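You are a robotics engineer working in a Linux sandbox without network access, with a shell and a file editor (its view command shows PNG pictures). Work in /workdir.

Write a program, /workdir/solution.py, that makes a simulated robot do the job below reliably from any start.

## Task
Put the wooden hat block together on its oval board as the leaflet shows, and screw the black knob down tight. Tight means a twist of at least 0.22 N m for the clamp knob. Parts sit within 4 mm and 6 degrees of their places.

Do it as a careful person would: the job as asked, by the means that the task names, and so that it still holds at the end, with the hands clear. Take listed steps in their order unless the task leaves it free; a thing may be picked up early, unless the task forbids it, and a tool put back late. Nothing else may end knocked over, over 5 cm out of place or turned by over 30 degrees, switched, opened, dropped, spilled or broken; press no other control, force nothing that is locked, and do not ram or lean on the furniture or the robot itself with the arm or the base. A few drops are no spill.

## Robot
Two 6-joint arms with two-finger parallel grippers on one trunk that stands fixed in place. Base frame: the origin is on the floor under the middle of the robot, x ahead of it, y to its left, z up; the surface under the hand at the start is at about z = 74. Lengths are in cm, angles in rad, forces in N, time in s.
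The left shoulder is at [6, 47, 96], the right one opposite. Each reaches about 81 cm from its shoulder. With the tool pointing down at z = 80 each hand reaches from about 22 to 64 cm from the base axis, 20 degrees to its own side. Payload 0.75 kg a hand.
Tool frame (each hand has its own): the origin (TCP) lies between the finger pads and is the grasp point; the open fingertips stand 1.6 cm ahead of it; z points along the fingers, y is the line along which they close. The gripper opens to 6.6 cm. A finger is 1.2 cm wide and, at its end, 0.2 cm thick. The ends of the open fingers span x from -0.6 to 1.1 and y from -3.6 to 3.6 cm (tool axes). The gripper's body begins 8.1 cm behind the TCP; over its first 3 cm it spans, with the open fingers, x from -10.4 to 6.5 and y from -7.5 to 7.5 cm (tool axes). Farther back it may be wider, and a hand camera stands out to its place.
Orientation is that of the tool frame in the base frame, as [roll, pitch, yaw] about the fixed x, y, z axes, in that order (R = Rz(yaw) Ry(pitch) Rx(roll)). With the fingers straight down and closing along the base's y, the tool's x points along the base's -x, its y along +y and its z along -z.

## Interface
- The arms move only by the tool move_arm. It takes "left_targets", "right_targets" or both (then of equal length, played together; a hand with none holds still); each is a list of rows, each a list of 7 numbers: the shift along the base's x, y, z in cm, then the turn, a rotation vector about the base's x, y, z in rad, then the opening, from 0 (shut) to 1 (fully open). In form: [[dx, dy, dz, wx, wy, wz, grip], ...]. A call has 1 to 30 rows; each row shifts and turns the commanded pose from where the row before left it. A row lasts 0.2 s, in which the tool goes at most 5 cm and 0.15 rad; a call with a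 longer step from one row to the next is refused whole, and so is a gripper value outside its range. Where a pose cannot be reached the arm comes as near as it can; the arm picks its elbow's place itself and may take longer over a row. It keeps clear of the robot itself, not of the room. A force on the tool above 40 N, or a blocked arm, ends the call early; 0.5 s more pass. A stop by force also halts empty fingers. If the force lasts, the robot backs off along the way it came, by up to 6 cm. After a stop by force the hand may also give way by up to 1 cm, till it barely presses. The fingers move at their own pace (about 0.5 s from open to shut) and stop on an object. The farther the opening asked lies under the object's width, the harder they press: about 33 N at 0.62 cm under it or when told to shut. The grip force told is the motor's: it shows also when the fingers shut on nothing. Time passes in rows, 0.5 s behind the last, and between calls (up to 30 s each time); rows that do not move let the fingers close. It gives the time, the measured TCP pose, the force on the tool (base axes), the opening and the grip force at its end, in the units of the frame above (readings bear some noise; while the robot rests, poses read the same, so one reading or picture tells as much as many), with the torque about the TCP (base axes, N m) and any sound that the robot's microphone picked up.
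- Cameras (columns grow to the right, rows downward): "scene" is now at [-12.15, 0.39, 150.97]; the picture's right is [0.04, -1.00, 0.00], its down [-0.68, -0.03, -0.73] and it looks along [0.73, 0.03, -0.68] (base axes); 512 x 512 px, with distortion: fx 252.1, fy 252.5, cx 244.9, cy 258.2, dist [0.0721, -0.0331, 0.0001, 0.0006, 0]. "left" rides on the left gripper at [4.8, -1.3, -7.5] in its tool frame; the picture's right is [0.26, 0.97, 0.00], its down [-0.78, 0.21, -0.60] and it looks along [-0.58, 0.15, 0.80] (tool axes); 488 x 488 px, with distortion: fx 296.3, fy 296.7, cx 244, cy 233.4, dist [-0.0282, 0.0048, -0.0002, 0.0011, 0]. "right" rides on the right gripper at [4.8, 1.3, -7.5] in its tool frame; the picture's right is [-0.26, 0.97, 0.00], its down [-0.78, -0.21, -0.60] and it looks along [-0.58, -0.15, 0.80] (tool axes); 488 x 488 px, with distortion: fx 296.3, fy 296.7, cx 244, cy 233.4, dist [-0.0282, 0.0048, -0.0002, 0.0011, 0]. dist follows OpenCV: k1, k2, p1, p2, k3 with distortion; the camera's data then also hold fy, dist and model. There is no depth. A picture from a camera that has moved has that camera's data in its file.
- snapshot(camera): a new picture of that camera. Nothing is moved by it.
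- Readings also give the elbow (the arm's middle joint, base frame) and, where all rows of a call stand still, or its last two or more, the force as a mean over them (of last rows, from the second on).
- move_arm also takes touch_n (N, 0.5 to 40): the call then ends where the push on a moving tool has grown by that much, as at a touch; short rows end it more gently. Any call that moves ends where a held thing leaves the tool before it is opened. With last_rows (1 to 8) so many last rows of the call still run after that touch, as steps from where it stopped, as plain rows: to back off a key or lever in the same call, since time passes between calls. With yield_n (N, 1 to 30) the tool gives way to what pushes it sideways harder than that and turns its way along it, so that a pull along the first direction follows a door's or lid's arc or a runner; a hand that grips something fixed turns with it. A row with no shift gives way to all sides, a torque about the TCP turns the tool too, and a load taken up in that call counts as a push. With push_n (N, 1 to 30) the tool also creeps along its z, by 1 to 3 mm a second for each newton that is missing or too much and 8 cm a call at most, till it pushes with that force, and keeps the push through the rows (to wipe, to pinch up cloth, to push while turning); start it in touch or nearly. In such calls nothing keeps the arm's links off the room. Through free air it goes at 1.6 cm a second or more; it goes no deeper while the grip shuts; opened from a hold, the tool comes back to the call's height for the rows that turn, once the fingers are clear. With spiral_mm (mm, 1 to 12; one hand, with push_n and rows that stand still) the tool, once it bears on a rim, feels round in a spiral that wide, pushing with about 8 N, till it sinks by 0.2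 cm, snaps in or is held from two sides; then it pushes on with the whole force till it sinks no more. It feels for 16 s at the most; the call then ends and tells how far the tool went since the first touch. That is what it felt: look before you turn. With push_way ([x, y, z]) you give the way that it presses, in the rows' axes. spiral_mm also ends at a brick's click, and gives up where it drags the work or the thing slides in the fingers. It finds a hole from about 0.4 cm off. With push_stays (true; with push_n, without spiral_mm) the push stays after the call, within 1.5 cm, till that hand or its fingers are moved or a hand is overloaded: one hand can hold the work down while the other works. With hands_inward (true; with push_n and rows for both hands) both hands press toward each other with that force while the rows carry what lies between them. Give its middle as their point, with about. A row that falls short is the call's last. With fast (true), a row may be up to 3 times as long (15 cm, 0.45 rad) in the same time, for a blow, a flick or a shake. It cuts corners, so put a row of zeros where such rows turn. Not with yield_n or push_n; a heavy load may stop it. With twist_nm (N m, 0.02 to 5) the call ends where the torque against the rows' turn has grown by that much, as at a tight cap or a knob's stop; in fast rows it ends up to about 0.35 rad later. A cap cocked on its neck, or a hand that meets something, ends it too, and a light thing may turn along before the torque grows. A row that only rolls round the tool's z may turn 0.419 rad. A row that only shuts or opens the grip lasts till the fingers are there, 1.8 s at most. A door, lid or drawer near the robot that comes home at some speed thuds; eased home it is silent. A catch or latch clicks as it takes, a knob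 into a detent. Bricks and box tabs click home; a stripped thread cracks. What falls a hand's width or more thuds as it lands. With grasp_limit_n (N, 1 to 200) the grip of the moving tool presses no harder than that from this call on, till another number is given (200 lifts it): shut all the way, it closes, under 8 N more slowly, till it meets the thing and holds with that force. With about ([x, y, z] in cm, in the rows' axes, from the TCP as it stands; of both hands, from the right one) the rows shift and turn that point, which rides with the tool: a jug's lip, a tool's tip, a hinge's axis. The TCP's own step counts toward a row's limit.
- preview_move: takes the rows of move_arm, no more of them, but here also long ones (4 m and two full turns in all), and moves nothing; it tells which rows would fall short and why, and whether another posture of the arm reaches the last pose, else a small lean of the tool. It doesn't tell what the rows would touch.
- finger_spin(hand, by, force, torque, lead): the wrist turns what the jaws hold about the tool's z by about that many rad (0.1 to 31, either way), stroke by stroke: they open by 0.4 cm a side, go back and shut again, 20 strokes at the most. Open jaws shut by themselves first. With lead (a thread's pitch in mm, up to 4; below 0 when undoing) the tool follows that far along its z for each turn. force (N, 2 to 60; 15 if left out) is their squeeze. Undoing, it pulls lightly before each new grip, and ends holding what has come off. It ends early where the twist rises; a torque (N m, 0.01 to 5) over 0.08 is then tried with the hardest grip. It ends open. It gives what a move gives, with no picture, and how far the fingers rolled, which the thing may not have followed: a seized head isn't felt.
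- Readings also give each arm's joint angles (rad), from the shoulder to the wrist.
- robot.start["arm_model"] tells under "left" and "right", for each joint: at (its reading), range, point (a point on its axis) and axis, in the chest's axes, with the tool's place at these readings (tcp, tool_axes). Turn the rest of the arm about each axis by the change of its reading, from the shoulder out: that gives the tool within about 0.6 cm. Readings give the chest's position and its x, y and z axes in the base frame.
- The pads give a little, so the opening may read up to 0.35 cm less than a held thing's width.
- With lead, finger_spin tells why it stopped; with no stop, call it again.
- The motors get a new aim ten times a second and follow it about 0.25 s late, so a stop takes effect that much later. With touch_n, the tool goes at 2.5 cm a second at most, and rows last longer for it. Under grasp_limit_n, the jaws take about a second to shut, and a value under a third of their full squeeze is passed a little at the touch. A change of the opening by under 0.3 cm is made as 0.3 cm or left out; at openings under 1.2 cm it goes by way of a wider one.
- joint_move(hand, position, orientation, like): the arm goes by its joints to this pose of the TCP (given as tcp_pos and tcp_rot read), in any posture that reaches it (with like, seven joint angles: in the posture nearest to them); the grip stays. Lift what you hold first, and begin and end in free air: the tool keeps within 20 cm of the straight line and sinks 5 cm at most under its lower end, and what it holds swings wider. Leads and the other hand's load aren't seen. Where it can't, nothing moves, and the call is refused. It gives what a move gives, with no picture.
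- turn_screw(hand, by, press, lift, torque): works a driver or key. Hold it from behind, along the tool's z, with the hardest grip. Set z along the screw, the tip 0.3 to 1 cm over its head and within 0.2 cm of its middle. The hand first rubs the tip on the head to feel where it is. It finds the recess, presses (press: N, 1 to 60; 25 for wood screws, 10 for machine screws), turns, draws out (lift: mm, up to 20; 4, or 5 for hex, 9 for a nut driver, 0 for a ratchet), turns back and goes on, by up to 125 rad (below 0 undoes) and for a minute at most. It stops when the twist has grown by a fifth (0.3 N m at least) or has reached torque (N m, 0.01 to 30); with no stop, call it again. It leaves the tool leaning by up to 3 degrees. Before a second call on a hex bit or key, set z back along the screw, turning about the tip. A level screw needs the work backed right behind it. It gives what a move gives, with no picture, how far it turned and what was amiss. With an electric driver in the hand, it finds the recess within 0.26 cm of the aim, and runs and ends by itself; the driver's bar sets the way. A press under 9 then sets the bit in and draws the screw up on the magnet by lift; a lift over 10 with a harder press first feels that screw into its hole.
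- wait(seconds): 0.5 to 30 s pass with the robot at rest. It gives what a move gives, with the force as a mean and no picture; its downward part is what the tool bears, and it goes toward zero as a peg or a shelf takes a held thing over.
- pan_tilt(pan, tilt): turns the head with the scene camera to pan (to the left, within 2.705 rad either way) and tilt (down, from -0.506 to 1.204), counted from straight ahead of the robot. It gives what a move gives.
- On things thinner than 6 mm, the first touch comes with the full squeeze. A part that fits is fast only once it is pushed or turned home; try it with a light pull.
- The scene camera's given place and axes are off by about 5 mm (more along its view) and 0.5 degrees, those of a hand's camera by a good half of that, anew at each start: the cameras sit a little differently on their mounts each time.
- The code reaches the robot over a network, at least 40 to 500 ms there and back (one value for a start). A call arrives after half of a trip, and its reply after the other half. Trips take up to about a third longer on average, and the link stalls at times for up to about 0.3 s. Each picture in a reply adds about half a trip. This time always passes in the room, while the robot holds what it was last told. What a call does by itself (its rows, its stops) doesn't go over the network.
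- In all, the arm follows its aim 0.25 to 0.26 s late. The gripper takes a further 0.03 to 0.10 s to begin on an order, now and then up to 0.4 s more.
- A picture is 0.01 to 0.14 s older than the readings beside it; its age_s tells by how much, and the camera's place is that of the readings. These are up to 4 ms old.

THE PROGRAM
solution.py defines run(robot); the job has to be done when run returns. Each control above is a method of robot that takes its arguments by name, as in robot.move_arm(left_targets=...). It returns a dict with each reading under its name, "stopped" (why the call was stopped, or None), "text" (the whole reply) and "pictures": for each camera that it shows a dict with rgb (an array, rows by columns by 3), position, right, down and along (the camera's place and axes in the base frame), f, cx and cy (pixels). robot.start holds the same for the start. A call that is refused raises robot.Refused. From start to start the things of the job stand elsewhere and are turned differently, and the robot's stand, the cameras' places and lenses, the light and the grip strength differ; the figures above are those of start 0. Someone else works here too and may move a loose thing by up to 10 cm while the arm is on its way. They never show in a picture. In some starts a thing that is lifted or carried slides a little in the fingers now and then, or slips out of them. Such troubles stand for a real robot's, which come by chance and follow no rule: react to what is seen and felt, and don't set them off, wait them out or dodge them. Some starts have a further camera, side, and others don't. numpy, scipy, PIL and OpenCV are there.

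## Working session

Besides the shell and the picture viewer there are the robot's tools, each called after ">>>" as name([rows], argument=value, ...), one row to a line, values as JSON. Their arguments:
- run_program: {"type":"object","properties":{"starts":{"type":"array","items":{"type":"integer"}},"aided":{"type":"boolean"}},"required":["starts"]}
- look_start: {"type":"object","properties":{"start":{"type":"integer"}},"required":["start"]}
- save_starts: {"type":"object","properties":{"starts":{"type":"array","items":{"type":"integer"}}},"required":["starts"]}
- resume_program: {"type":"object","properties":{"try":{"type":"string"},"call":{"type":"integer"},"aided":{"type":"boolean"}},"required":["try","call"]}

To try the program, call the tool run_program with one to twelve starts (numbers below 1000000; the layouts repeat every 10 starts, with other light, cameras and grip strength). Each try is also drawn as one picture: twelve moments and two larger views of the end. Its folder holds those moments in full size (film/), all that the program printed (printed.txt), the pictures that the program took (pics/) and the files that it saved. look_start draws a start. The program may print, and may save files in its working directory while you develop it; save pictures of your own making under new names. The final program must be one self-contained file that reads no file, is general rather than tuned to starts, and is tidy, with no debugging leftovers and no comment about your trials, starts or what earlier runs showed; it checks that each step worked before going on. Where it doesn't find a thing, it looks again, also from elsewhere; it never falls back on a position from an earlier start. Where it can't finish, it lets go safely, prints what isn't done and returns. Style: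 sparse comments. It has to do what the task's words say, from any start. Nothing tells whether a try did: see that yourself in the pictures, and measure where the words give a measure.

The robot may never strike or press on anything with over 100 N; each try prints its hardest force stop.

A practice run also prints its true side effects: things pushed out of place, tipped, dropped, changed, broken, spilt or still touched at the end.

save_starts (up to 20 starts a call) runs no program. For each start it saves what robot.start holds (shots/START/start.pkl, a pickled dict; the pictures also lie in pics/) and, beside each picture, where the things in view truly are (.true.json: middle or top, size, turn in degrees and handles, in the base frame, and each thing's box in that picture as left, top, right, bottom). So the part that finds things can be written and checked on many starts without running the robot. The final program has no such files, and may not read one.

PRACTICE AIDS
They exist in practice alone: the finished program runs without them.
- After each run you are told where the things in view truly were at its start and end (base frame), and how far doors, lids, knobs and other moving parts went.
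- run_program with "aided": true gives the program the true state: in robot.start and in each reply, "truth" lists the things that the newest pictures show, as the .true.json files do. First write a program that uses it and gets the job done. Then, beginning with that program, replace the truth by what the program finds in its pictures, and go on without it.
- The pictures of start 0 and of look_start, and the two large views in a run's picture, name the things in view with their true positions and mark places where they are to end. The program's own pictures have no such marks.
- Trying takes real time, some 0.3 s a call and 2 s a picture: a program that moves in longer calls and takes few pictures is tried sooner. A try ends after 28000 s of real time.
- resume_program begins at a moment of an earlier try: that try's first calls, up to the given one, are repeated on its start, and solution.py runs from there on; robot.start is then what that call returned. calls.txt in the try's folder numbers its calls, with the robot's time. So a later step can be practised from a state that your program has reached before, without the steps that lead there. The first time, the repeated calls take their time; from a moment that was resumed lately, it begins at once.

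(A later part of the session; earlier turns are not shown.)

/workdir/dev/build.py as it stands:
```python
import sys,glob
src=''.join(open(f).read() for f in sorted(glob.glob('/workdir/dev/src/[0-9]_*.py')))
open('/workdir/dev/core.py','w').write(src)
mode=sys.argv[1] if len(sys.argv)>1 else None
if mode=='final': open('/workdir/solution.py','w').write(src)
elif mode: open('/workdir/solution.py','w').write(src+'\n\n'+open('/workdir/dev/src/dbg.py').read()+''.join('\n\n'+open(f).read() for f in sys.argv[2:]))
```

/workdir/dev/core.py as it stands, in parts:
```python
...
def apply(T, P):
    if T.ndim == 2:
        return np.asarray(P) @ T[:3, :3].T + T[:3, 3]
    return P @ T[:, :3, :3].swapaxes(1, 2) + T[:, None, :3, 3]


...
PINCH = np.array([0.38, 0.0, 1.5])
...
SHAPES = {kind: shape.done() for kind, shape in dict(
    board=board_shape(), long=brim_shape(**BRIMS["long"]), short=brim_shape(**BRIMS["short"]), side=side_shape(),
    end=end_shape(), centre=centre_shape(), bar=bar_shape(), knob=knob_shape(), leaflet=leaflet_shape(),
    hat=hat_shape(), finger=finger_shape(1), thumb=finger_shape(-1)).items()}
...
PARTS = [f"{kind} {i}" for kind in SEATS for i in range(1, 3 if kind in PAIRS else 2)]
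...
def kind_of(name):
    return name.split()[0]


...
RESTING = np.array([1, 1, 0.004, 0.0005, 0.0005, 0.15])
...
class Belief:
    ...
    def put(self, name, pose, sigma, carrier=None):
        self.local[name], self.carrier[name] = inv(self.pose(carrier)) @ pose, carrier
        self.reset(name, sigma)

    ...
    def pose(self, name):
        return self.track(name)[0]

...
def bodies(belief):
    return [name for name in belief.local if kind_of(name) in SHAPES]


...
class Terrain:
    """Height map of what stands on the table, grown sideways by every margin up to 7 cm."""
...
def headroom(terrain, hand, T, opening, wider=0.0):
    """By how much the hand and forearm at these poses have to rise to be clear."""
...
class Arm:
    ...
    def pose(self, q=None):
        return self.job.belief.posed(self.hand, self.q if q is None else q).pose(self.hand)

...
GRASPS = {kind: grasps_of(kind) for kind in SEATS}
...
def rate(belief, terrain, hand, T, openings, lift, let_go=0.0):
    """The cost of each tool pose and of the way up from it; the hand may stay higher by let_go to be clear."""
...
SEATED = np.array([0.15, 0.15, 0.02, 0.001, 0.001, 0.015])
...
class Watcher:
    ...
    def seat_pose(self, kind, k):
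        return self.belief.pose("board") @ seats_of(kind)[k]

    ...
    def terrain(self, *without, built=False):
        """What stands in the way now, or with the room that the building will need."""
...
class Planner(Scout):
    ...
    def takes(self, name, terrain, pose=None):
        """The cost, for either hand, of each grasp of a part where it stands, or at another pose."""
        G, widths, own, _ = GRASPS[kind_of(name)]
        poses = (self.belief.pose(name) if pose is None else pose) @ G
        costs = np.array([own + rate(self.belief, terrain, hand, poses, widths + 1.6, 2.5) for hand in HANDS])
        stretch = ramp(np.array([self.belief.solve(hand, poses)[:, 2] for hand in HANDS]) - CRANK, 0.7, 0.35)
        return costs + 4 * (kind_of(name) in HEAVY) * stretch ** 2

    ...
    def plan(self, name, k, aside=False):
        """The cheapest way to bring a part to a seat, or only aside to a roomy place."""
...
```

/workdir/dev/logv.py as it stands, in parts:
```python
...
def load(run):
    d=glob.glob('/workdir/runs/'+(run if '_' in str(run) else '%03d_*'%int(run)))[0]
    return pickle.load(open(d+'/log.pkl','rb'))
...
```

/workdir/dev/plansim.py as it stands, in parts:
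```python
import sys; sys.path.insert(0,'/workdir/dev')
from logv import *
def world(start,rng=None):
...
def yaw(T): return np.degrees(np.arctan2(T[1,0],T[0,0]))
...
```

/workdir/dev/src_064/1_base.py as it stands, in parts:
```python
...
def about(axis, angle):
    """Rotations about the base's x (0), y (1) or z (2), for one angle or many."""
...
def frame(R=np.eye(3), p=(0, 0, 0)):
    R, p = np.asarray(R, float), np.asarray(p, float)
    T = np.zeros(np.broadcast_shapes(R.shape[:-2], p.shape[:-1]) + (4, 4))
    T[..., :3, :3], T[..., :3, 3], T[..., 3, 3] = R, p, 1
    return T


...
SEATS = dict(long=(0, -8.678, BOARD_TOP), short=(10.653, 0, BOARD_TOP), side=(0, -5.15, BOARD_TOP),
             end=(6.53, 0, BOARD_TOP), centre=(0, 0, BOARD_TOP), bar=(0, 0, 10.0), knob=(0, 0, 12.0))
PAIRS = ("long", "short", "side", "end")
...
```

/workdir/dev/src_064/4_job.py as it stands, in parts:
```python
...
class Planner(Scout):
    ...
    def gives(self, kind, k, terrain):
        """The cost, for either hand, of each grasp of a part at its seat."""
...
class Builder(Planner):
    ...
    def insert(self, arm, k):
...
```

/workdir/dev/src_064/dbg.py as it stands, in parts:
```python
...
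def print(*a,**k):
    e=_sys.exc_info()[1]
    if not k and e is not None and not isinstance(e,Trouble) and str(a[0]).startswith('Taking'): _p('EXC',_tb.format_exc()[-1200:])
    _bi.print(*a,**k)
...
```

View /tmp/ends064.png

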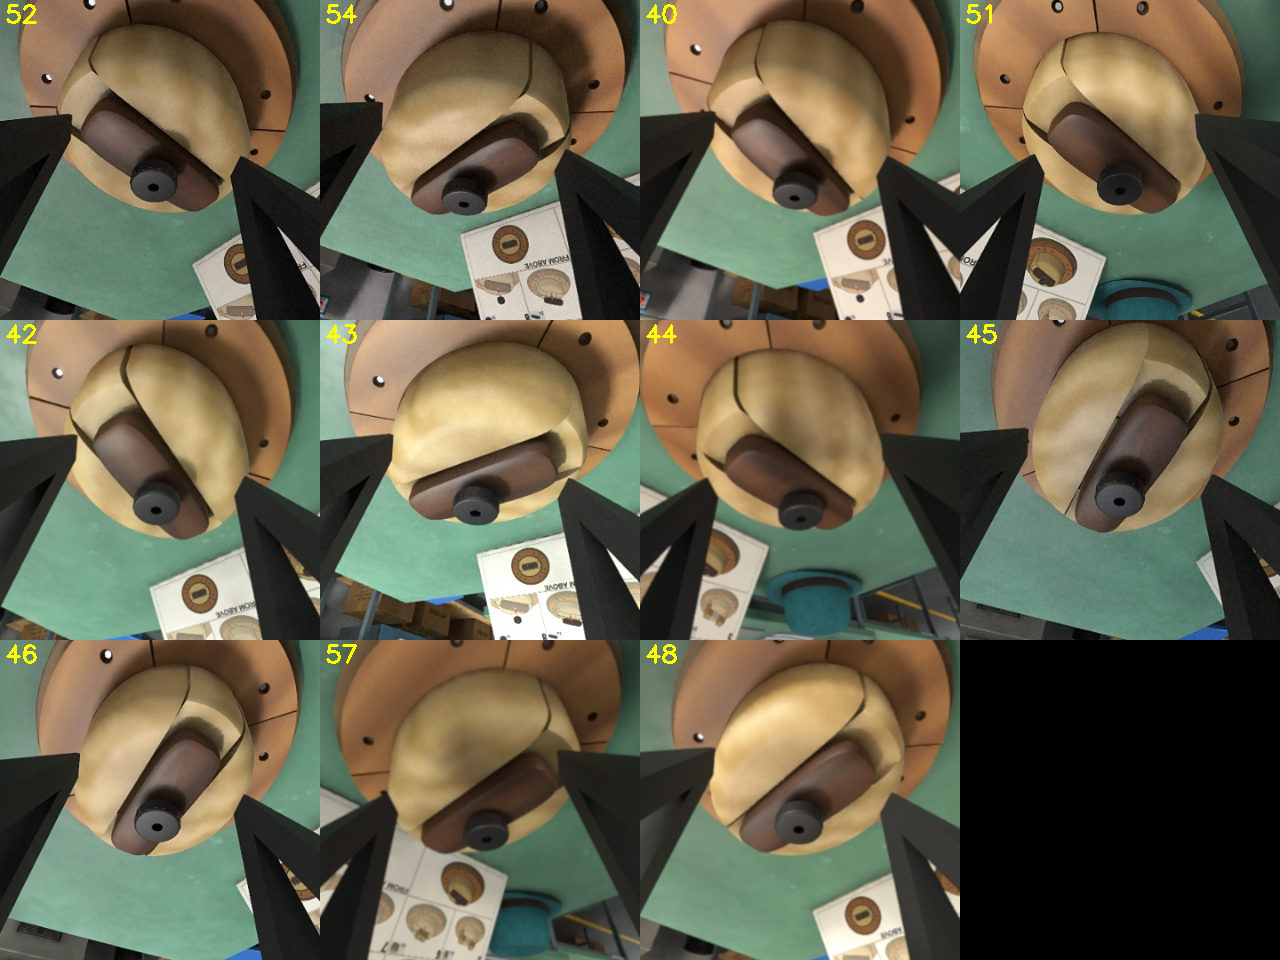

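```bash
cd /workdir/dev; cat > /tmp/map.py <<'EOF'
import sys; sys.path.insert(0,'/workdir/dev')
from plansim import *
job=world(9); bare=Terrain([])
def worst(x,y,a,detail=False):
    job.belief.put('board',frame(about(2,np.radians(a)),(x,y,74.2)),RESTING)
    c={(kind,k):job.gives(kind,k,bare).min() for kind in SEATS for k in range(2 if kind in PAIRS else 1)}
    return c if detail else max(c.values())
t=time.time()
for s in [(46.6,10,170),(45.5,0,-90),(42.1,6.5,-177),(48.7,4.5,-91),(49.6,6.3,-88),(44.5,7.6,-91),(48,-3.2,177),(42.3,15.1,-91),(50.5,15,-90),(48.4,.8,179),(55.3,19.6,-86)]:
    print(s,' '.join('%s%d:%.1f'%(k[0][:2],k[1],v) for k,v in worst(*s,True).items()))
print((time.time()-t)/11)
for a in (-90,180):
    print('yaw',a,'y=',list(range(0,26,4)))
    for x in (33,36,40,44,46,48,50,52,54,56,58):
        print(x,' '.join('%5.1f'%worst(x,y,a) for y in range(0,26,4)))
EOF
timeout 570 python /tmp/map.py; sed -n 177,195p src/1_base.py; sed -n 255,282p src/1_base.py; sed -n 350,400p src/4_job.py
```

```text
(46.6, 10, 170) lo0:0.0 lo1:0.1 sh0:0.0 sh1:1.3 si0:0.0 si1:0.1 en0:0.0 en1:0.8 ce0:0.2 ba0:0.1 kn0:0.0
(45.5, 0, -90) lo0:0.0 lo1:1.4 sh0:0.0 sh1:0.0 si0:0.1 si1:0.7 en0:0.1 en1:0.1 ce0:0.6 ba0:0.3 kn0:0.3
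(42.1, 6.5, -177) lo0:0.0 lo1:0.0 sh0:0.0 sh1:0.3 si0:0.0 si1:0.1 en0:0.0 en1:0.2 ce0:0.1 ba0:0.0 kn0:0.0
(48.7, 4.5, -91) lo0:0.0 lo1:1.6 sh0:0.0 sh1:0.0 si0:0.0 si1:0.7 en0:0.6 en1:0.1 ce0:0.5 ba0:0.3 kn0:0.3
(49.6, 6.3, -88) lo0:0.0 lo1:1.3 sh0:0.1 sh1:0.0 si0:0.1 si1:0.6 en0:0.9 en1:0.1 ce0:0.4 ba0:0.2 kn0:0.2
(44.5, 7.6, -91) lo0:0.0 lo1:0.4 sh0:0.0 sh1:0.0 si0:0.0 si1:0.1 en0:0.4 en1:0.0 ce0:0.1 ba0:0.0 kn0:0.0
(48, -3.2, 177) lo0:0.1 lo1:0.0 sh0:0.0 sh1:1.5 si0:0.3 si1:0.0 en0:0.1 en1:1.1 ce0:0.6 ba0:0.4 kn0:0.3
(42.3, 15.1, -91) lo0:0.0 lo1:0.0 sh0:0.0 sh1:0.0 si0:0.0 si1:0.0 en0:0.0 en1:0.0 ce0:0.0 ba0:0.0 kn0:0.0
(50.5, 15, -90) lo0:0.0 lo1:0.8 sh0:0.3 sh1:0.0 si0:0.0 si1:0.2 en0:0.2 en1:0.0 ce0:0.1 ba0:0.0 kn0:0.0
(48.4, 0.8, 179) lo0:0.0 lo1:0.0 sh0:0.0 sh1:2.3 si0:0.1 si1:0.2 en0:0.2 en1:1.9 ce0:0.9 ba0:0.6 kn0:0.5
(55.3, 19.6, -86) lo0:0.0 lo1:1.4 sh0:0.4 sh1:0.0 si0:0.0 si1:0.4 en0:0.3 en1:0.0 ce0:0.2 ba0:0.1 kn0:0.1
0.25266755710948596
yaw -90 y= [0, 4, 8, 12, 16, 20, 24]
33   inf   inf   inf   inf   inf   inf   inf
36   2.8   2.8   2.8   2.8   2.8   3.0   2.9
40   0.5   0.2   0.1   0.0   0.0   0.0   0.0
44   1.1   0.7   0.3   0.1   0.0   0.0   0.0
46   1.5   1.0   0.6   0.3   0.1   0.0   0.0
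48   1.9   1.4   0.9   0.6   0.3   0.1   0.0
50   2.5   1.9   1.4   0.9   0.6   0.3   0.1
52   3.3   2.5   1.9   1.5   1.0   0.8   0.5
54   inf   3.3   2.5   2.2   1.6   1.3   1.0
56   inf   inf   3.4   2.9   2.3   2.1   1.7
58   inf   inf   inf   inf   3.2   2.9   2.5
yaw 180 y= [0, 4, 8, 12, 16, 20, 24]
33   inf   inf   inf   inf   inf   inf   inf
36   inf   inf   inf   inf   inf   inf   inf
40   0.7   0.4   0.1   0.0   0.0   0.0   0.0
44   1.3   0.8   0.5   0.2   0.1   0.0   0.0
46   1.7   1.2   0.8   0.5   0.2   0.1   0.0
48   2.2   1.6   1.2   0.8   0.5   0.2   0.1
50   2.7   2.2   1.6   1.2   0.9   0.6   0.4
52   3.7   2.7   2.2   1.7   1.3   1.1   0.8
54   inf   3.7   2.9   2.3   1.8   1.6   1.3
56   inf   inf   inf   3.0   2.5   2.2   1.9
58   inf   inf   inf   inf   3.3   3.0   2.8
FEET, BOARD_TOP, PIN_TOP, ROD_TOP = 0.2, 1.6, 3.2, 13.3
LONG_PIN, SHORT_PIN = (5.93, 8.721), (10.684, 4.024)
BRIMS = {"long": dict(outer=(14.07, 12.645), inner=(9.411, 7.962), spans=(0.88, 0.875), middle=-np.pi / 2,
                      origin=(0, -8.8), holes=((5.92, -0.043), (-5.92, -0.043))),
         "short": dict(outer=(14.052, 12.539), inner=(9.31, 7.861), spans=(0.677, 0.673), middle=0.0,
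                       origin=(10.65, 0), holes=((0.031, 4.024), (0.031, -4.024)))}


def board_shape():
    xy = oval(15.2, 13.7, np.arange(96) * np.pi / 48)
    shape = Shape().prism(xy, BOARD_TOP)
    shape.solid(np.r_[level(xy[::2], 0), level(xy[::2], BOARD_TOP)])
    for at in np.r_[rectangle(*LONG_PIN), rectangle(*SHORT_PIN)]:
        shape.convex(level(circle(0.375, at), BOARD_TOP), level(circle(0.375, at), PIN_TOP - 0.22),
                     level(circle(0.26, at), PIN_TOP), tag=STEEL)
    return shape.convex(level(circle(0.385), BOARD_TOP), level(circle(0.375), ROD_TOP - 0.08),
                        level(circle(0.29), ROD_TOP), tag=STEEL)


    return [(x, sign * y, z) for x in (x0, x1) for y in ((1.6 - z) * 0.097, thickness)]


FINGER = ((1.6, -0.12, 0.88, 0.16), (-3.5, -1.94, 1.9, 2.38), (-4.6, -2.4, 3.0, 2.8), (-5.8, -2.7, 3.2, 3.0),
          (-8.1, -2.2, 2.4, 3.0))
PINCH = np.array([0.38, 0.0, 1.5])


def finger_shape(sign):
    shape = Shape().convex(*(finger_ring(sign, *ring) for ring in FINGER[:2]))
    shape.solid(np.vstack([finger_ring(sign, *ring) for ring in FINGER[1:]]))
    return shape


SHAPES = {kind: shape.done() for kind, shape in dict(
    board=board_shape(), long=brim_shape(**BRIMS["long"]), short=brim_shape(**BRIMS["short"]), side=side_shape(),
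    end=end_shape(), centre=centre_shape(), bar=bar_shape(), knob=knob_shape(), leaflet=leaflet_shape(),
    hat=hat_shape(), finger=finger_shape(1), thumb=finger_shape(-1)).items()}

# The leaflet's order, with each kind's place on the board; a pair's second place is half a turn on.
SEATS = dict(long=(0, -8.678, BOARD_TOP), short=(10.653, 0, BOARD_TOP), side=(0, -5.15, BOARD_TOP),
             end=(6.53, 0, BOARD_TOP), centre=(0, 0, BOARD_TOP), bar=(0, 0, 10.0), knob=(0, 0, 12.0))
PAIRS = ("long", "short", "side", "end")
HEAVY = ("side", "end", "centre")
PARTS = [f"{kind} {i}" for kind in SEATS for i in range(1, 3 if kind in PAIRS else 2)]
TITLES = dict(long="long brim piece", short="short brim piece", side="crown side piece", end="crown end piece",
              centre="centre block", bar="crease bar", knob="clamp knob")

class Scout(Watcher):
    """Moves the head and the empty hands to see things."""

    def __init__(self, robot):
        super().__init__(robot)
        self.chance = np.random.default_rng(0)

    def clear_view(self):
        """Swings both hands aside at their height, and aims the head at the table."""
        for hand, arm in self.arms.items():
            arm.rise(max(0, 104 - arm.pose()[2, 3]), 3)
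            arm.glide(PARKED[hand], 3)
            arm.restate()
        self.call("pan_tilt", pan=0.0, tilt=0.9)

    def park(self, but=None):
        for hand, arm in self.arms.items():
            if hand != but and norm(gap(arm.pose(), PARKED[hand])[:3]) > 4:
                arm.opening = OPEN
                arm.travel(PARKED[hand])
                if not arm.in_step:
                    arm.restate()

    def work_with(self, hand):
        self.park(but=hand)
        return self.arms[hand]

    def survey(self):
        """Checks the whole table with the head's camera and finds what has moved."""
        self.park()
        shot = self.scene = self.look("scene")
        if self.edge is None:
            self.find_table(shot)
        if self.scene_before is None or self.checked and not self.dropped:
            self.scene_before = shot
        for name in ("leaflet", "hat"):
            if name not in self.belief.local:
                for pose in self.candidates(shot, name, 1):
                    self.belief.put(name, pose, RESTING)
        if "board" not in self.observe(shot, ["board", *self.seated])[0]:
            self.find_board(shot)
        for name in self.loose():
            standing = self.belief.carrier[name] is None and name not in self.dropped
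            if standing and in_view(self.belief, shot, name) > 0.5:
                found = self.trials(shot, name, [self.belief.pose(name)], RESTING * 0.5)
                if not found or looks_right(found[0][1], shot, name) < 0.55:
                    self.lose(name)
                else:
                    self.belief.put(name, found[0][1].pose(name), RESTING * 0.5)
        self.gather(shot)
```

```bash
cd /workdir/dev; cat offl.py; cat /tmp/mk.py | head -50; cat > /tmp/s49.py <<'EOF'
import sys; sys.path.insert(0,'/workdir/dev')
from plansim import *
job=world(9)
job.belief.put('board',frame(about(2,np.radians(-86)),(55.3,19.6,74.2)),RESTING)
for n in bodies(job.belief): print(n,job.belief.pose(n)[:3,3].round(1),round(yaw(job.belief.pose(n))))
a=[n for n in PARTS if kind_of(n)=='long']; a.sort(key=lambda n:-job.belief.pose(n)[1,3])
job.belief.put(a[0],job.seat_pose('long',0),SEATED,'board'); job.seated[a[0]]=0
print(job.seat_pose('long',0)[:3,3],job.seat_pose('long',1)[:3,3])
n=a[1]; t=job.terrain(n)
print('takes',job.takes(n,t).min(1),'gives',job.gives('long',1,t).min(1),job.plan(n,1))
for o in bodies(job.belief):
    if o!=n: print(o,job.gives('long',1,job.terrain(n,o)).min(1))
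EOF
python /tmp/s49.py
```

```text
from logv import *
def pic(run,tag):
    d=f'/workdir/runs/{run}/pics/{tag}'; p=json.load(open(d+'.json')); p['rgb']=cv2.imread(d+'.png')[...,::-1].copy(); return p
class Fake:
    class Refused(Exception): pass
    def __init__(s,run):
        s.run=run; s.start=pickle.load(open('/workdir/shots/%s/start.pkl'%run.split('start')[1],'rb')); s.next=None
    def snapshot(s,camera): return dict(pictures={camera:pic(s.run,s.next)})
def see(job,tag):
    job.robot.next=tag; return job.look(tag.split('_')[1])
def tags(run): return sorted(f.split('/')[-1][:-4] for f in glob.glob(f'/workdir/runs/{run}/pics/*.png'))
def fm(m): return '(%.2f %.2f %.2f | %.1f %.1f %.1f)'%(*m[:3],*np.degrees(m[3:]))
def width(job,h,w):
    for f,sg in (('finger',1),('thumb',-1)): job.belief.local[f'{f} {h}']=frame(p=(0,sg*w/2,0))
def calibrated(run,scene,left,right):
    job=Job(Fake(run))
    for h in HANDS: job.belief.joints[h]=backward(h,PARKED[h])
    s=job.scene=see(job,scene); job.find_table(s); job.find_board(s)
    for h,ts in (('left',left),('right',right)):
        for i,t in enumerate(ts):
            s=see(job,f'{t}_{h}')
            if i==0: job.sight_fingers(s,h)
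            print(t,job.sight_board(s,1.5 if job.belief.spread('board')[5]>0.2 else 0.24),end=' ')
        job.belief.moved(h,backward(h,PARKED[h]),None)
    print(); return job
def seat(job,*kinds):
    for kind in kinds:
        for k in range(2 if kind in PAIRS else 1):
            n=f'{kind} {k+1}'; job.belief.put(n,job.seat_pose(kind,k),SEATED,'board'); job.seated[n]=k
def shs(sh): return ' '.join('%s:%.2f/%d'%(n.replace(' ',''),*v) for n,v in sh.items())
import sys; sys.path.insert(0,'/workdir/dev')
from offl import *
import base64,zlib,subprocess
def pack(v):
    if isinstance(v,Shot): return {'__shot__':{**v.__dict__,'image':cv2.imencode('.jpg',(v.image[:8,:8]*.8+.5).clip(0,255).astype(np.uint8))[1]}}
    if type(v) is dict: return {k:pack(x) for k,x in v.items()}
    if type(v) in (list,tuple): return type(v)(pack(x) for x in v)
    return v
def blob(s):
    s.calibrated={'left','right'}; s.checked=True; s.scene=s.scene_before=None
    d={**s.__dict__,'robot':None,'reply':{k:v for k,v in s.reply.items() if k!='pictures'},'belief':s.belief.__dict__,'arms':{h:{k:v for k,v in a.__dict__.items() if k!='job'} for h,a in s.arms.items()}}
    return base64.b64encode(zlib.compress(pickle.dumps(pack(d)))).decode()
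def callof(run,tag):
    c=[l.split() for l in open(f'/workdir/runs/{run}/calls.txt')]; s=[l for l in c if l[-1]=='snapshot']
    l=s[[t for t in tags(run) if not t.startswith('000')].index(tag)]; return int(l[0]),float(l[1])
out=[]
exec(open('/tmp/r32.py').read().split("step('433_left')")[0]); out.append((*callof('060_start32','369_scene'),blob(job)))
exec(open('/tmp/r34.py').read().split("width(job,'left',5.6)")[0]); out.append((*callof('060_start34','524_scene'),blob(job)))
print([o[:2] for o in out])
open('/tmp/xr.py','w').write(f'''import base64 as _b64, zlib as _zl
_BLOBS={out!r}
def _main(robot):
    r=robot.start; n,_,blob=min(_BLOBS,key=lambda b:abs(b[1]-r['time_s']))
    job=_restore(robot,_zl.decompress(_b64.b64decode(blob)),n)
    job.take(robot.wait(seconds=0.5))
    for h,arm in job.arms.items():
        arm.aim=arm.q; arm.command=forward(h,arm.q+arm.lag)[0]; arm.restate()
    job.work()
''')
subprocess.run(['python','/workdir/dev/build.py','dbg','/tmp/xr.py'])
finger left [ 38.1  28.8 100.7] 180
thumb left [ 38.   22.2 100.7] 180
finger right [33.7 -6.7 98.7] -180
thumb right [ 33.8 -13.3  98.8] -180
board [55.3 19.6 74.2] -86
long 1 [44.9 60.  74. ] 167
long 2 [ 35.6 -21.   74. ] -97
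short 1 [43.8 40.6 74. ] 178
short 2 [ 49.5 -28.7  74. ] 167
side 1 [63.6 49.2 74. ] -105
side 2 [ 68.2 -27.1  74. ] -160
end 1 [69.7 32.1 74. ] 10
end 2 [65.4 -5.4 74. ] -59
centre 1 [49.4 -9.3 74. ] 81
bar 1 [53.6 42.8 74. ] -88
knob 1 [32.5 33.4 74. ] 170
leaflet [81. 15. 74.] -90
hat [81. 58. 74.] 0
[46.643 18.995 75.8  ] [63.957 20.205 75.8  ]
takes [inf  0.] gives [inf inf] Plan(cost=np.float64(inf), hand='left', grasp=np.int64(0), stop=None)
finger left [inf inf]
thumb left [inf inf]
finger right [inf inf]
thumb right [inf inf]
board [inf inf]
long 1 [inf inf]
short 1 [inf inf]
short 2 [inf inf]
side 1 [inf inf]
side 2 [inf inf]
end 1 [inf inf]
end 2 [inf inf]
centre 1 [inf inf]
bar 1 [inf inf]
knob 1 [inf inf]
leaflet [inf inf]
hat [inf inf]
```

>>> save_starts(starts=[49,52])

```text
shots/49: start.pkl, pics/000_scene.true.json, pics/000_right.true.json, pics/000_left.true.json
shots/52: start.pkl, pics/000_scene.true.json, pics/000_right.true.json, pics/000_left.true.json
```

```bash
cd /workdir/dev; sed -i 's/^job=world(9)/job=world(9); job.calibrated={"left","right"}/; /^for n in bodies(job.belief): print/d' /tmp/s49.py; cat >> /tmp/s49.py <<'EOF'
G,w,own,sq=GRASPS['long']; T=job.seat_pose('long',1)@G
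c=own+rate(job.belief,Terrain([]),'left',T,w+.7,4.6)
for i in np.argsort(c)[:14]:
    if np.isfinite(c[i]): print('%.2f'%c[i],apply(G[i],PINCH).round(1),'z',T[i,:3,2].round(2),'x',T[i,:3,0].round(2),{o:round(float(headroom(Terrain([(SHAPES[kind_of(o)],job.belief.pose(o))]),'left',T[i][None],w[i]+.7)[0]),1) for o in ('board','end 1','side 1','leaflet','hat')})
EOF
python /tmp/s49.py; ls ../runs/064_start49/pics/*.png | sed 's/.*\///' | head -40 | tr '\n' ' '
```

```text
[46.643 18.995 75.8  ] [63.957 20.205 75.8  ]
takes [inf  0.] gives [inf inf] Plan(cost=np.float64(inf), hand='left', grasp=np.int64(0), stop=None)
finger left [inf inf]
thumb left [inf inf]
finger right [inf inf]
thumb right [inf inf]
board [inf inf]
long 1 [inf inf]
short 1 [inf inf]
short 2 [inf inf]
side 1 [inf inf]
side 2 [inf inf]
end 1 [1.511   inf]
end 2 [inf inf]
centre 1 [inf inf]
bar 1 [inf inf]
knob 1 [inf inf]
leaflet [inf inf]
hat [inf inf]
1.43 [ 2.3 -1.3  1.1] z [ 0.12 -0.48 -0.87] x [ 0.21 -0.84  0.5 ] {'board': -0.6, 'end 1': 2.2, 'side 1': -1.3, 'leaflet': -2.4, 'hat': -2.4}
1.49 [ 1.2 -1.5  1. ] z [ 0.1  -0.63 -0.77] x [ 0.12 -0.76  0.64] {'board': -0.5, 'end 1': 5.0, 'side 1': 2.0, 'leaflet': -2.0, 'hat': -2.0}
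1.51 [ 2.3 -1.3  1. ] z [ 0.1  -0.41 -0.91] x [ 0.22 -0.88  0.42] {'board': -0.6, 'end 1': 1.7, 'side 1': -2.4, 'leaflet': -2.4, 'hat': -2.4}
1.54 [ 2.3 -1.3  1. ] z [ 0.14 -0.56 -0.82] x [ 0.2  -0.79  0.57] {'board': -0.5, 'end 1': 2.7, 'side 1': 1.2, 'leaflet': -2.3, 'hat': -2.3}
1.54 [ 2.3 -1.3  1.1] z [ 0.12 -0.48 -0.87] x [-0.21  0.84 -0.5 ] {'board': -0.6, 'end 1': 2.3, 'side 1': -2.4, 'leaflet': -2.4, 'hat': -2.4}
1.66 [ 3.5 -1.   1.1] z [ 0.14 -0.4  -0.91] x [-0.3   0.86 -0.42] {'board': -0.6, 'end 1': 1.7, 'side 1': -2.4, 'leaflet': -2.4, 'hat': -2.4}
1.66 [ 2.3 -1.3  1.1] z [ 0.1  -0.41 -0.91] x [-0.22  0.88 -0.42] {'board': -0.6, 'end 1': 1.5, 'side 1': -2.4, 'leaflet': -2.4, 'hat': -2.4}
1.68 [ 2.3 -1.3  1. ] z [ 0.14 -0.56 -0.82] x [-0.2   0.79 -0.57] {'board': -0.5, 'end 1': 3.2, 'side 1': -2.3, 'leaflet': -2.3, 'hat': -2.3}
1.69 [ 1.2 -1.5  1. ] z [ 0.11 -0.7  -0.71] x [ 0.11 -0.7   0.71] {'board': -0.5, 'end 1': 6.1, 'side 1': 3.9, 'leaflet': -0.8, 'hat': -0.8}
1.77 [ 2.3 -1.3  1. ] z [ 0.16 -0.62 -0.77] x [ 0.19 -0.74  0.64] {'board': -0.5, 'end 1': 3.2, 'side 1': 3.5, 'leaflet': -2.0, 'hat': -2.0}
1.78 [ 3.5 -1.   1. ] z [ 0.11 -0.32 -0.94] x [-0.31  0.89 -0.34] {'board': -0.6, 'end 1': 1.2, 'side 1': -2.4, 'leaflet': -2.4, 'hat': -2.4}
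1.81 [ 3.5 -1.   1.1] z [ 0.16 -0.47 -0.87] x [-0.28  0.82 -0.5 ] {'board': -0.6, 'end 1': 2.6, 'side 1': -2.4, 'leaflet': -2.4, 'hat': -2.4}
1.82 [ 3.5 -1.   1. ] z [ 0.14 -0.4  -0.91] x [ 0.3  -0.86  0.42] {'board': -0.6, 'end 1': 3.1, 'side 1': -2.4, 'leaflet': -2.4, 'hat': -2.4}
1.89 [ 1.2 -1.5  1. ] z [ 0.1  -0.63 -0.77] x [-0.12  0.76 -0.64] {'board': -0.5, 'end 1': 4.1, 'side 1': -2.3, 'leaflet': -2.3, 'hat': -2.3}
000_left.png 000_right.png 000_scene.png 010_scene.png 013_left.png 016_scene.png 019_left.png 021_left.png 024_left.png 027_left.png 030_scene.png 033_right.png 035_right.png 038_right.png 041_right.png 044_scene.png 045_scene.png 047_left.png 051_left.png 057_left.png 061_left.png 066_left.png 068_left.png 070_left.png 074_left.png 076_scene.png 077_scene.png 079_left.png 082_scene.png 083_scene.png 085_left.png 088_scene.png 089_scene.png 091_left.png 093_scene.png 094_scene.png 096_left.png 098_scene.png 099_scene.png 101_left.png 
```

```bash
cd /workdir/runs/064_start52; python - <<'EOF'
import glob,json
calls=[l.split() for l in open('calls.txt')]
snaps=[c for c in calls if c[-1]=='snapshot']
tags=sorted((f.split('/')[-1][:-4] for f in glob.glob('pics/*.png') if not f.split('/')[-1].startswith('000')),key=lambda t:int(t.split('_')[0]))
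print(len(snaps),len(tags))
out=[]
for c,t in zip(snaps,tags):
    j=json.load(open(f'pics/{t}.json')); p=j['position']
    if 'scene' in t: out.append(f'\n[{t.split("_")[0]} {c[1]}s]')
    else: out.append('%s%s'%(t.split('_')[0],t.split('_')[1][0]))
print(' '.join(out)[-3200:])
EOF
```

```text
332 332

[010 15.1s] 013l 016l 019l 022l 
[026 57.0s] 028r 031r 034r 037r 
[040 82.2s] 
[041 82.6s] 044l 048l 055l 058l 064l 066l 068l 072l 
[076 144.9s] 078r 082r 088r 091r 096r 099r 102r 105r 110r 112r 114r 118r 123r 125r 127r 129r 132r 134r 137r 
[141 258.9s] 143l 146l 151l 154l 159l 162l 165l 167l 171l 173l 177l 180l 
[182 338.1s] 184r 187r 193r 195r 201r 203r 206r 209r 
[212 398.0s] 214l 217l 223l 228l 231l 233l 237l 240l 
[243 461.8s] 245r 248r 252r 261r 264r 266r 271r 274r 
[277 531.1s] 279r 282r 288r 293r 
[300 579.3s] 302l 305l 311l 
[317 614.4s] 319r 
[321 628.0s] 323l 
[325 637.6s] 327r 331r 335r 339r 
[346 702.5s] 348r 352r 357r 361r 
[367 758.0s] 369l 372l 378l 380l 384l 387l 389l 394l 397l 
[399 826.6s] 401r 404r 408r 410r 416r 418r 420r 425r 427r 432r 435r 
[437 904.2s] 439r 442r 448r 455r 461r 463r 465r 469r 471r 473r 476r 479r 481r 483r 489r 492r 494r 496r 498r 500r 502r 504r 509r 515r 517r 519r 521r 530r 
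[537 1102.0s] 539l 
[541 1111.2s] 543r 546r 551r 559r 562r 567r 569r 572r 574r 576r 580r 582r 584r 586r 590r 593r 595r 597r 599r 601r 605r 607r 609r 612r 614r 616r 619r 624r 626r 628r 630r 641r 
[648 1325.3s] 650l 
[652 1334.9s] 654r 657r 662r 670r 675r 677r 679r 682r 684r 686r 689r 692r 694r 696r 698r 700r 704r 706r 708r 712r 715r 717r 719r 721r 726r 729r 731r 733r 742r 
[749 1533.5s] 751l 
[753 1542.7s] 755r 758r 764r 772r 779r 781r 783r 787r 792r 794r 796r 799r 801r 803r 805r 808r 810r 812r 814r 816r 818r 821r 823r 825r 827r 829r 831r 833r 835r 837r 847r 
[854 1745.8s] 856l 
[858 1754.9s] 860r 863r 868r 875r 879r 883r 885r 887r 889r 892r 894r 897r 899r 901r 906r 908r 910r 912r 914r 916r 918r 920r 924r 926r 928r 932r 934r 936r 942r 
[949 1941.5s] 951l 
[953 1950.6s] 955l 958l 964l 975l 979l 981l 985l 988l 
[991 2029.1s] 993l 996l 1001l 1003l 1007l 1009l 1012l 1015l 
[1017 2080.6s] 1019l 
[1021 2090.1s] 1023l 1026l 1031l 1034l 1038l 1040l 1043l 
[1046 2148.8s] 1048l 1070l 1092l 1115l 1137l 1159l 1183l 1205l 1214l 1222l 1230l 
[1232 2486.9s] 1234l 
[1236 2496.1s]
```

View /workdir/runs/064_start52/film.png

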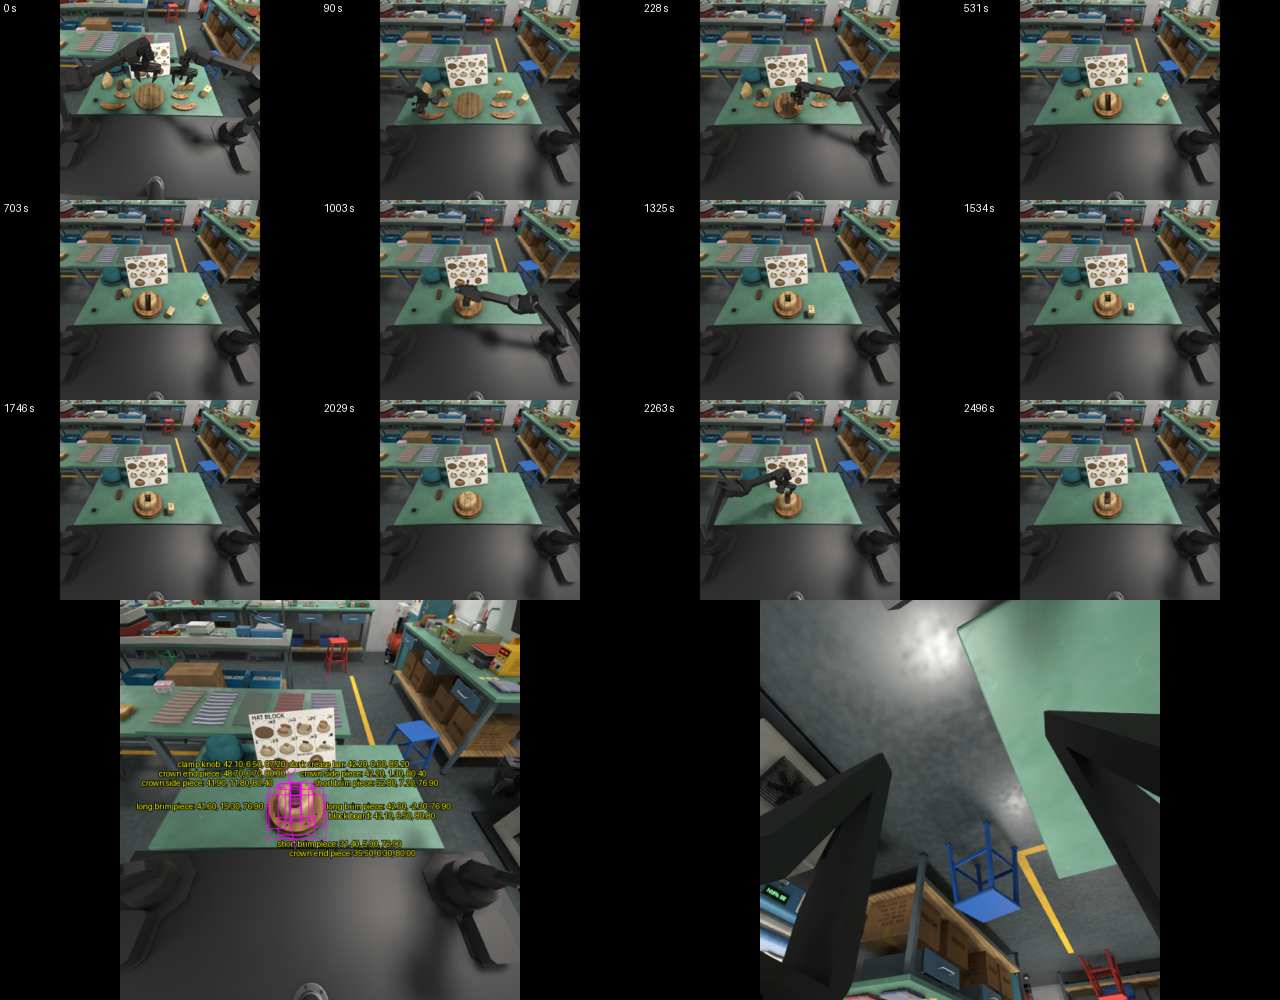

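```bash
cd /workdir/runs/064_start52; python - <<'EOF'
import cv2,numpy as np
ims=[]
for t in '455r 461r 463r 465r 469r 471r 473r 476r 479r 975l 979l 981l'.split():
    im=cv2.imread('pics/%s_%s.png'%(t[:-1],'right' if t[-1]=='r' else 'left')); im=cv2.resize(im[40:440,44:444],(380,380)); cv2.putText(im,t,(5,22),0,.8,(0,255,255),2); ims.append(im)
cv2.imwrite('/tmp/c52.png',np.vstack([np.hstack(ims[i:i+4]) for i in (0,4,8)]))
EOF
sed -n '/    def watch/,/^class Scout/p' /workdir/dev/src/4_job.py; sed -n '/    def refit/,/    def watch/p' /workdir/dev/src/4_job.py;  sed -n '/^def centre_shape/,/^def /p' /workdir/dev/src/1_base.py
```

```text
    def watch(self, arm):
        """Measures how the load sits in the fingers. Gives how many more things of the board show than are amiss."""
        name, shot = arm.load, self.look(arm.hand)
        self.belief.loosen(name, FREE * 0.5)
        self.belief.loosen("board", RESTING * 0.04)
        for other in self.seated:
            self.belief.loosen(other, SEATED * (0.3 if kind_of(other) in HEAVY else 0.05))
        self.refit(shot, arm)
        seen, amiss = self.observe(shot, [name, "board", *self.seated])
        if name not in seen:
            raise Trouble(f"the {title(name)} sits oddly in the fingers")
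        return len(seen - {name}) - len(amiss - {name})

    def gauge(self, shot, name, k, least=0.6):
        """Measures how a part sits at a seat, down or still hanging. Gives whether it shows there."""
        seat = self.seat_pose(kind_of(name), k)
        aside, best = self.miss(name, k) * FLAT if name in self.belief.local else np.zeros(6), (least, None)
        for height in (0.7, 0, 1.4) if name == KNOB else (0, 0.8, 1.6, 2.4):
            belief = copy.deepcopy(self.belief)
            belief.put(name, seat @ nudge(frame(p=height * UP), aside), SETTLING, "board")
            belief, shares = fit(belief, shot, [name])
            share, count = shares.get(name, (0, 0))
            merit = share - 0.15 * (height > 0 and name != KNOB)
            if count > (5 if kind_of(name) == "centre" else 20) and merit > best[0]:
                best = merit, belief
        if best[1] is None:
            return False
        self.belief = best[1]
        miss = self.miss(name, k)
        if name != KNOB and miss[2] < 0.35 and norm(miss[3:5]) < 0.05:
            self.belief.put(name, self.seat_pose(kind_of(name), k) @ nudge(np.eye(4), miss * FLAT), SEATED, "board")
            self.observe(shot, ["board", *self.seated])
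        return True


# ---------------------------------------------------------------- looking round

class Scout(Watcher):
    def refit(self, shot, arm):
        """Looks for the load all over the fingers if it does not show well where it was."""
        def share(belief):
            return fit(belief, shot, [name])[1].get(name, (0, 0))[0]

        name, pivot = arm.load, frame(p=PINCH)
        least = share(self.belief)
        if least < 0.9:
            tool, held = arm.pose(), self.belief.local[name]
            poses = [tool @ pivot @ frame(about(1, pitch), (x, 0, z)) @ inv(pivot) @ held
                     for pitch in (0, -0.15, 0.15, -0.35, 0.35, -0.6, 0.6)
                     for x, z in ((0, 0), (0, 0.6), (0.7, 0), (-0.7, 0), (0, -0.6), (0, 1.2))]
            poses += [tool @ held @ frame(about(2, turn)) for turn in (-0.33, -0.17, 0.17, 0.33)]
            for _, belief in self.trials(shot, name, poses, FREE * (2, 0.5, 2, 1, 3, 1), arm.hand)[:3]:
                if share(belief) > least + 0.04:
                    self.belief, least = belief, share(belief)

    def watch(self, arm):
def centre_shape():
    return Shape().convex(level(rectangle(3.39, 2.0), 0), level(rectangle(3.79, 2.4), 1.4),
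                          level(rectangle(3.8, 2.4), 8.4)).hole((0, 0), 0.477, 8.4)


def bar_shape():
```

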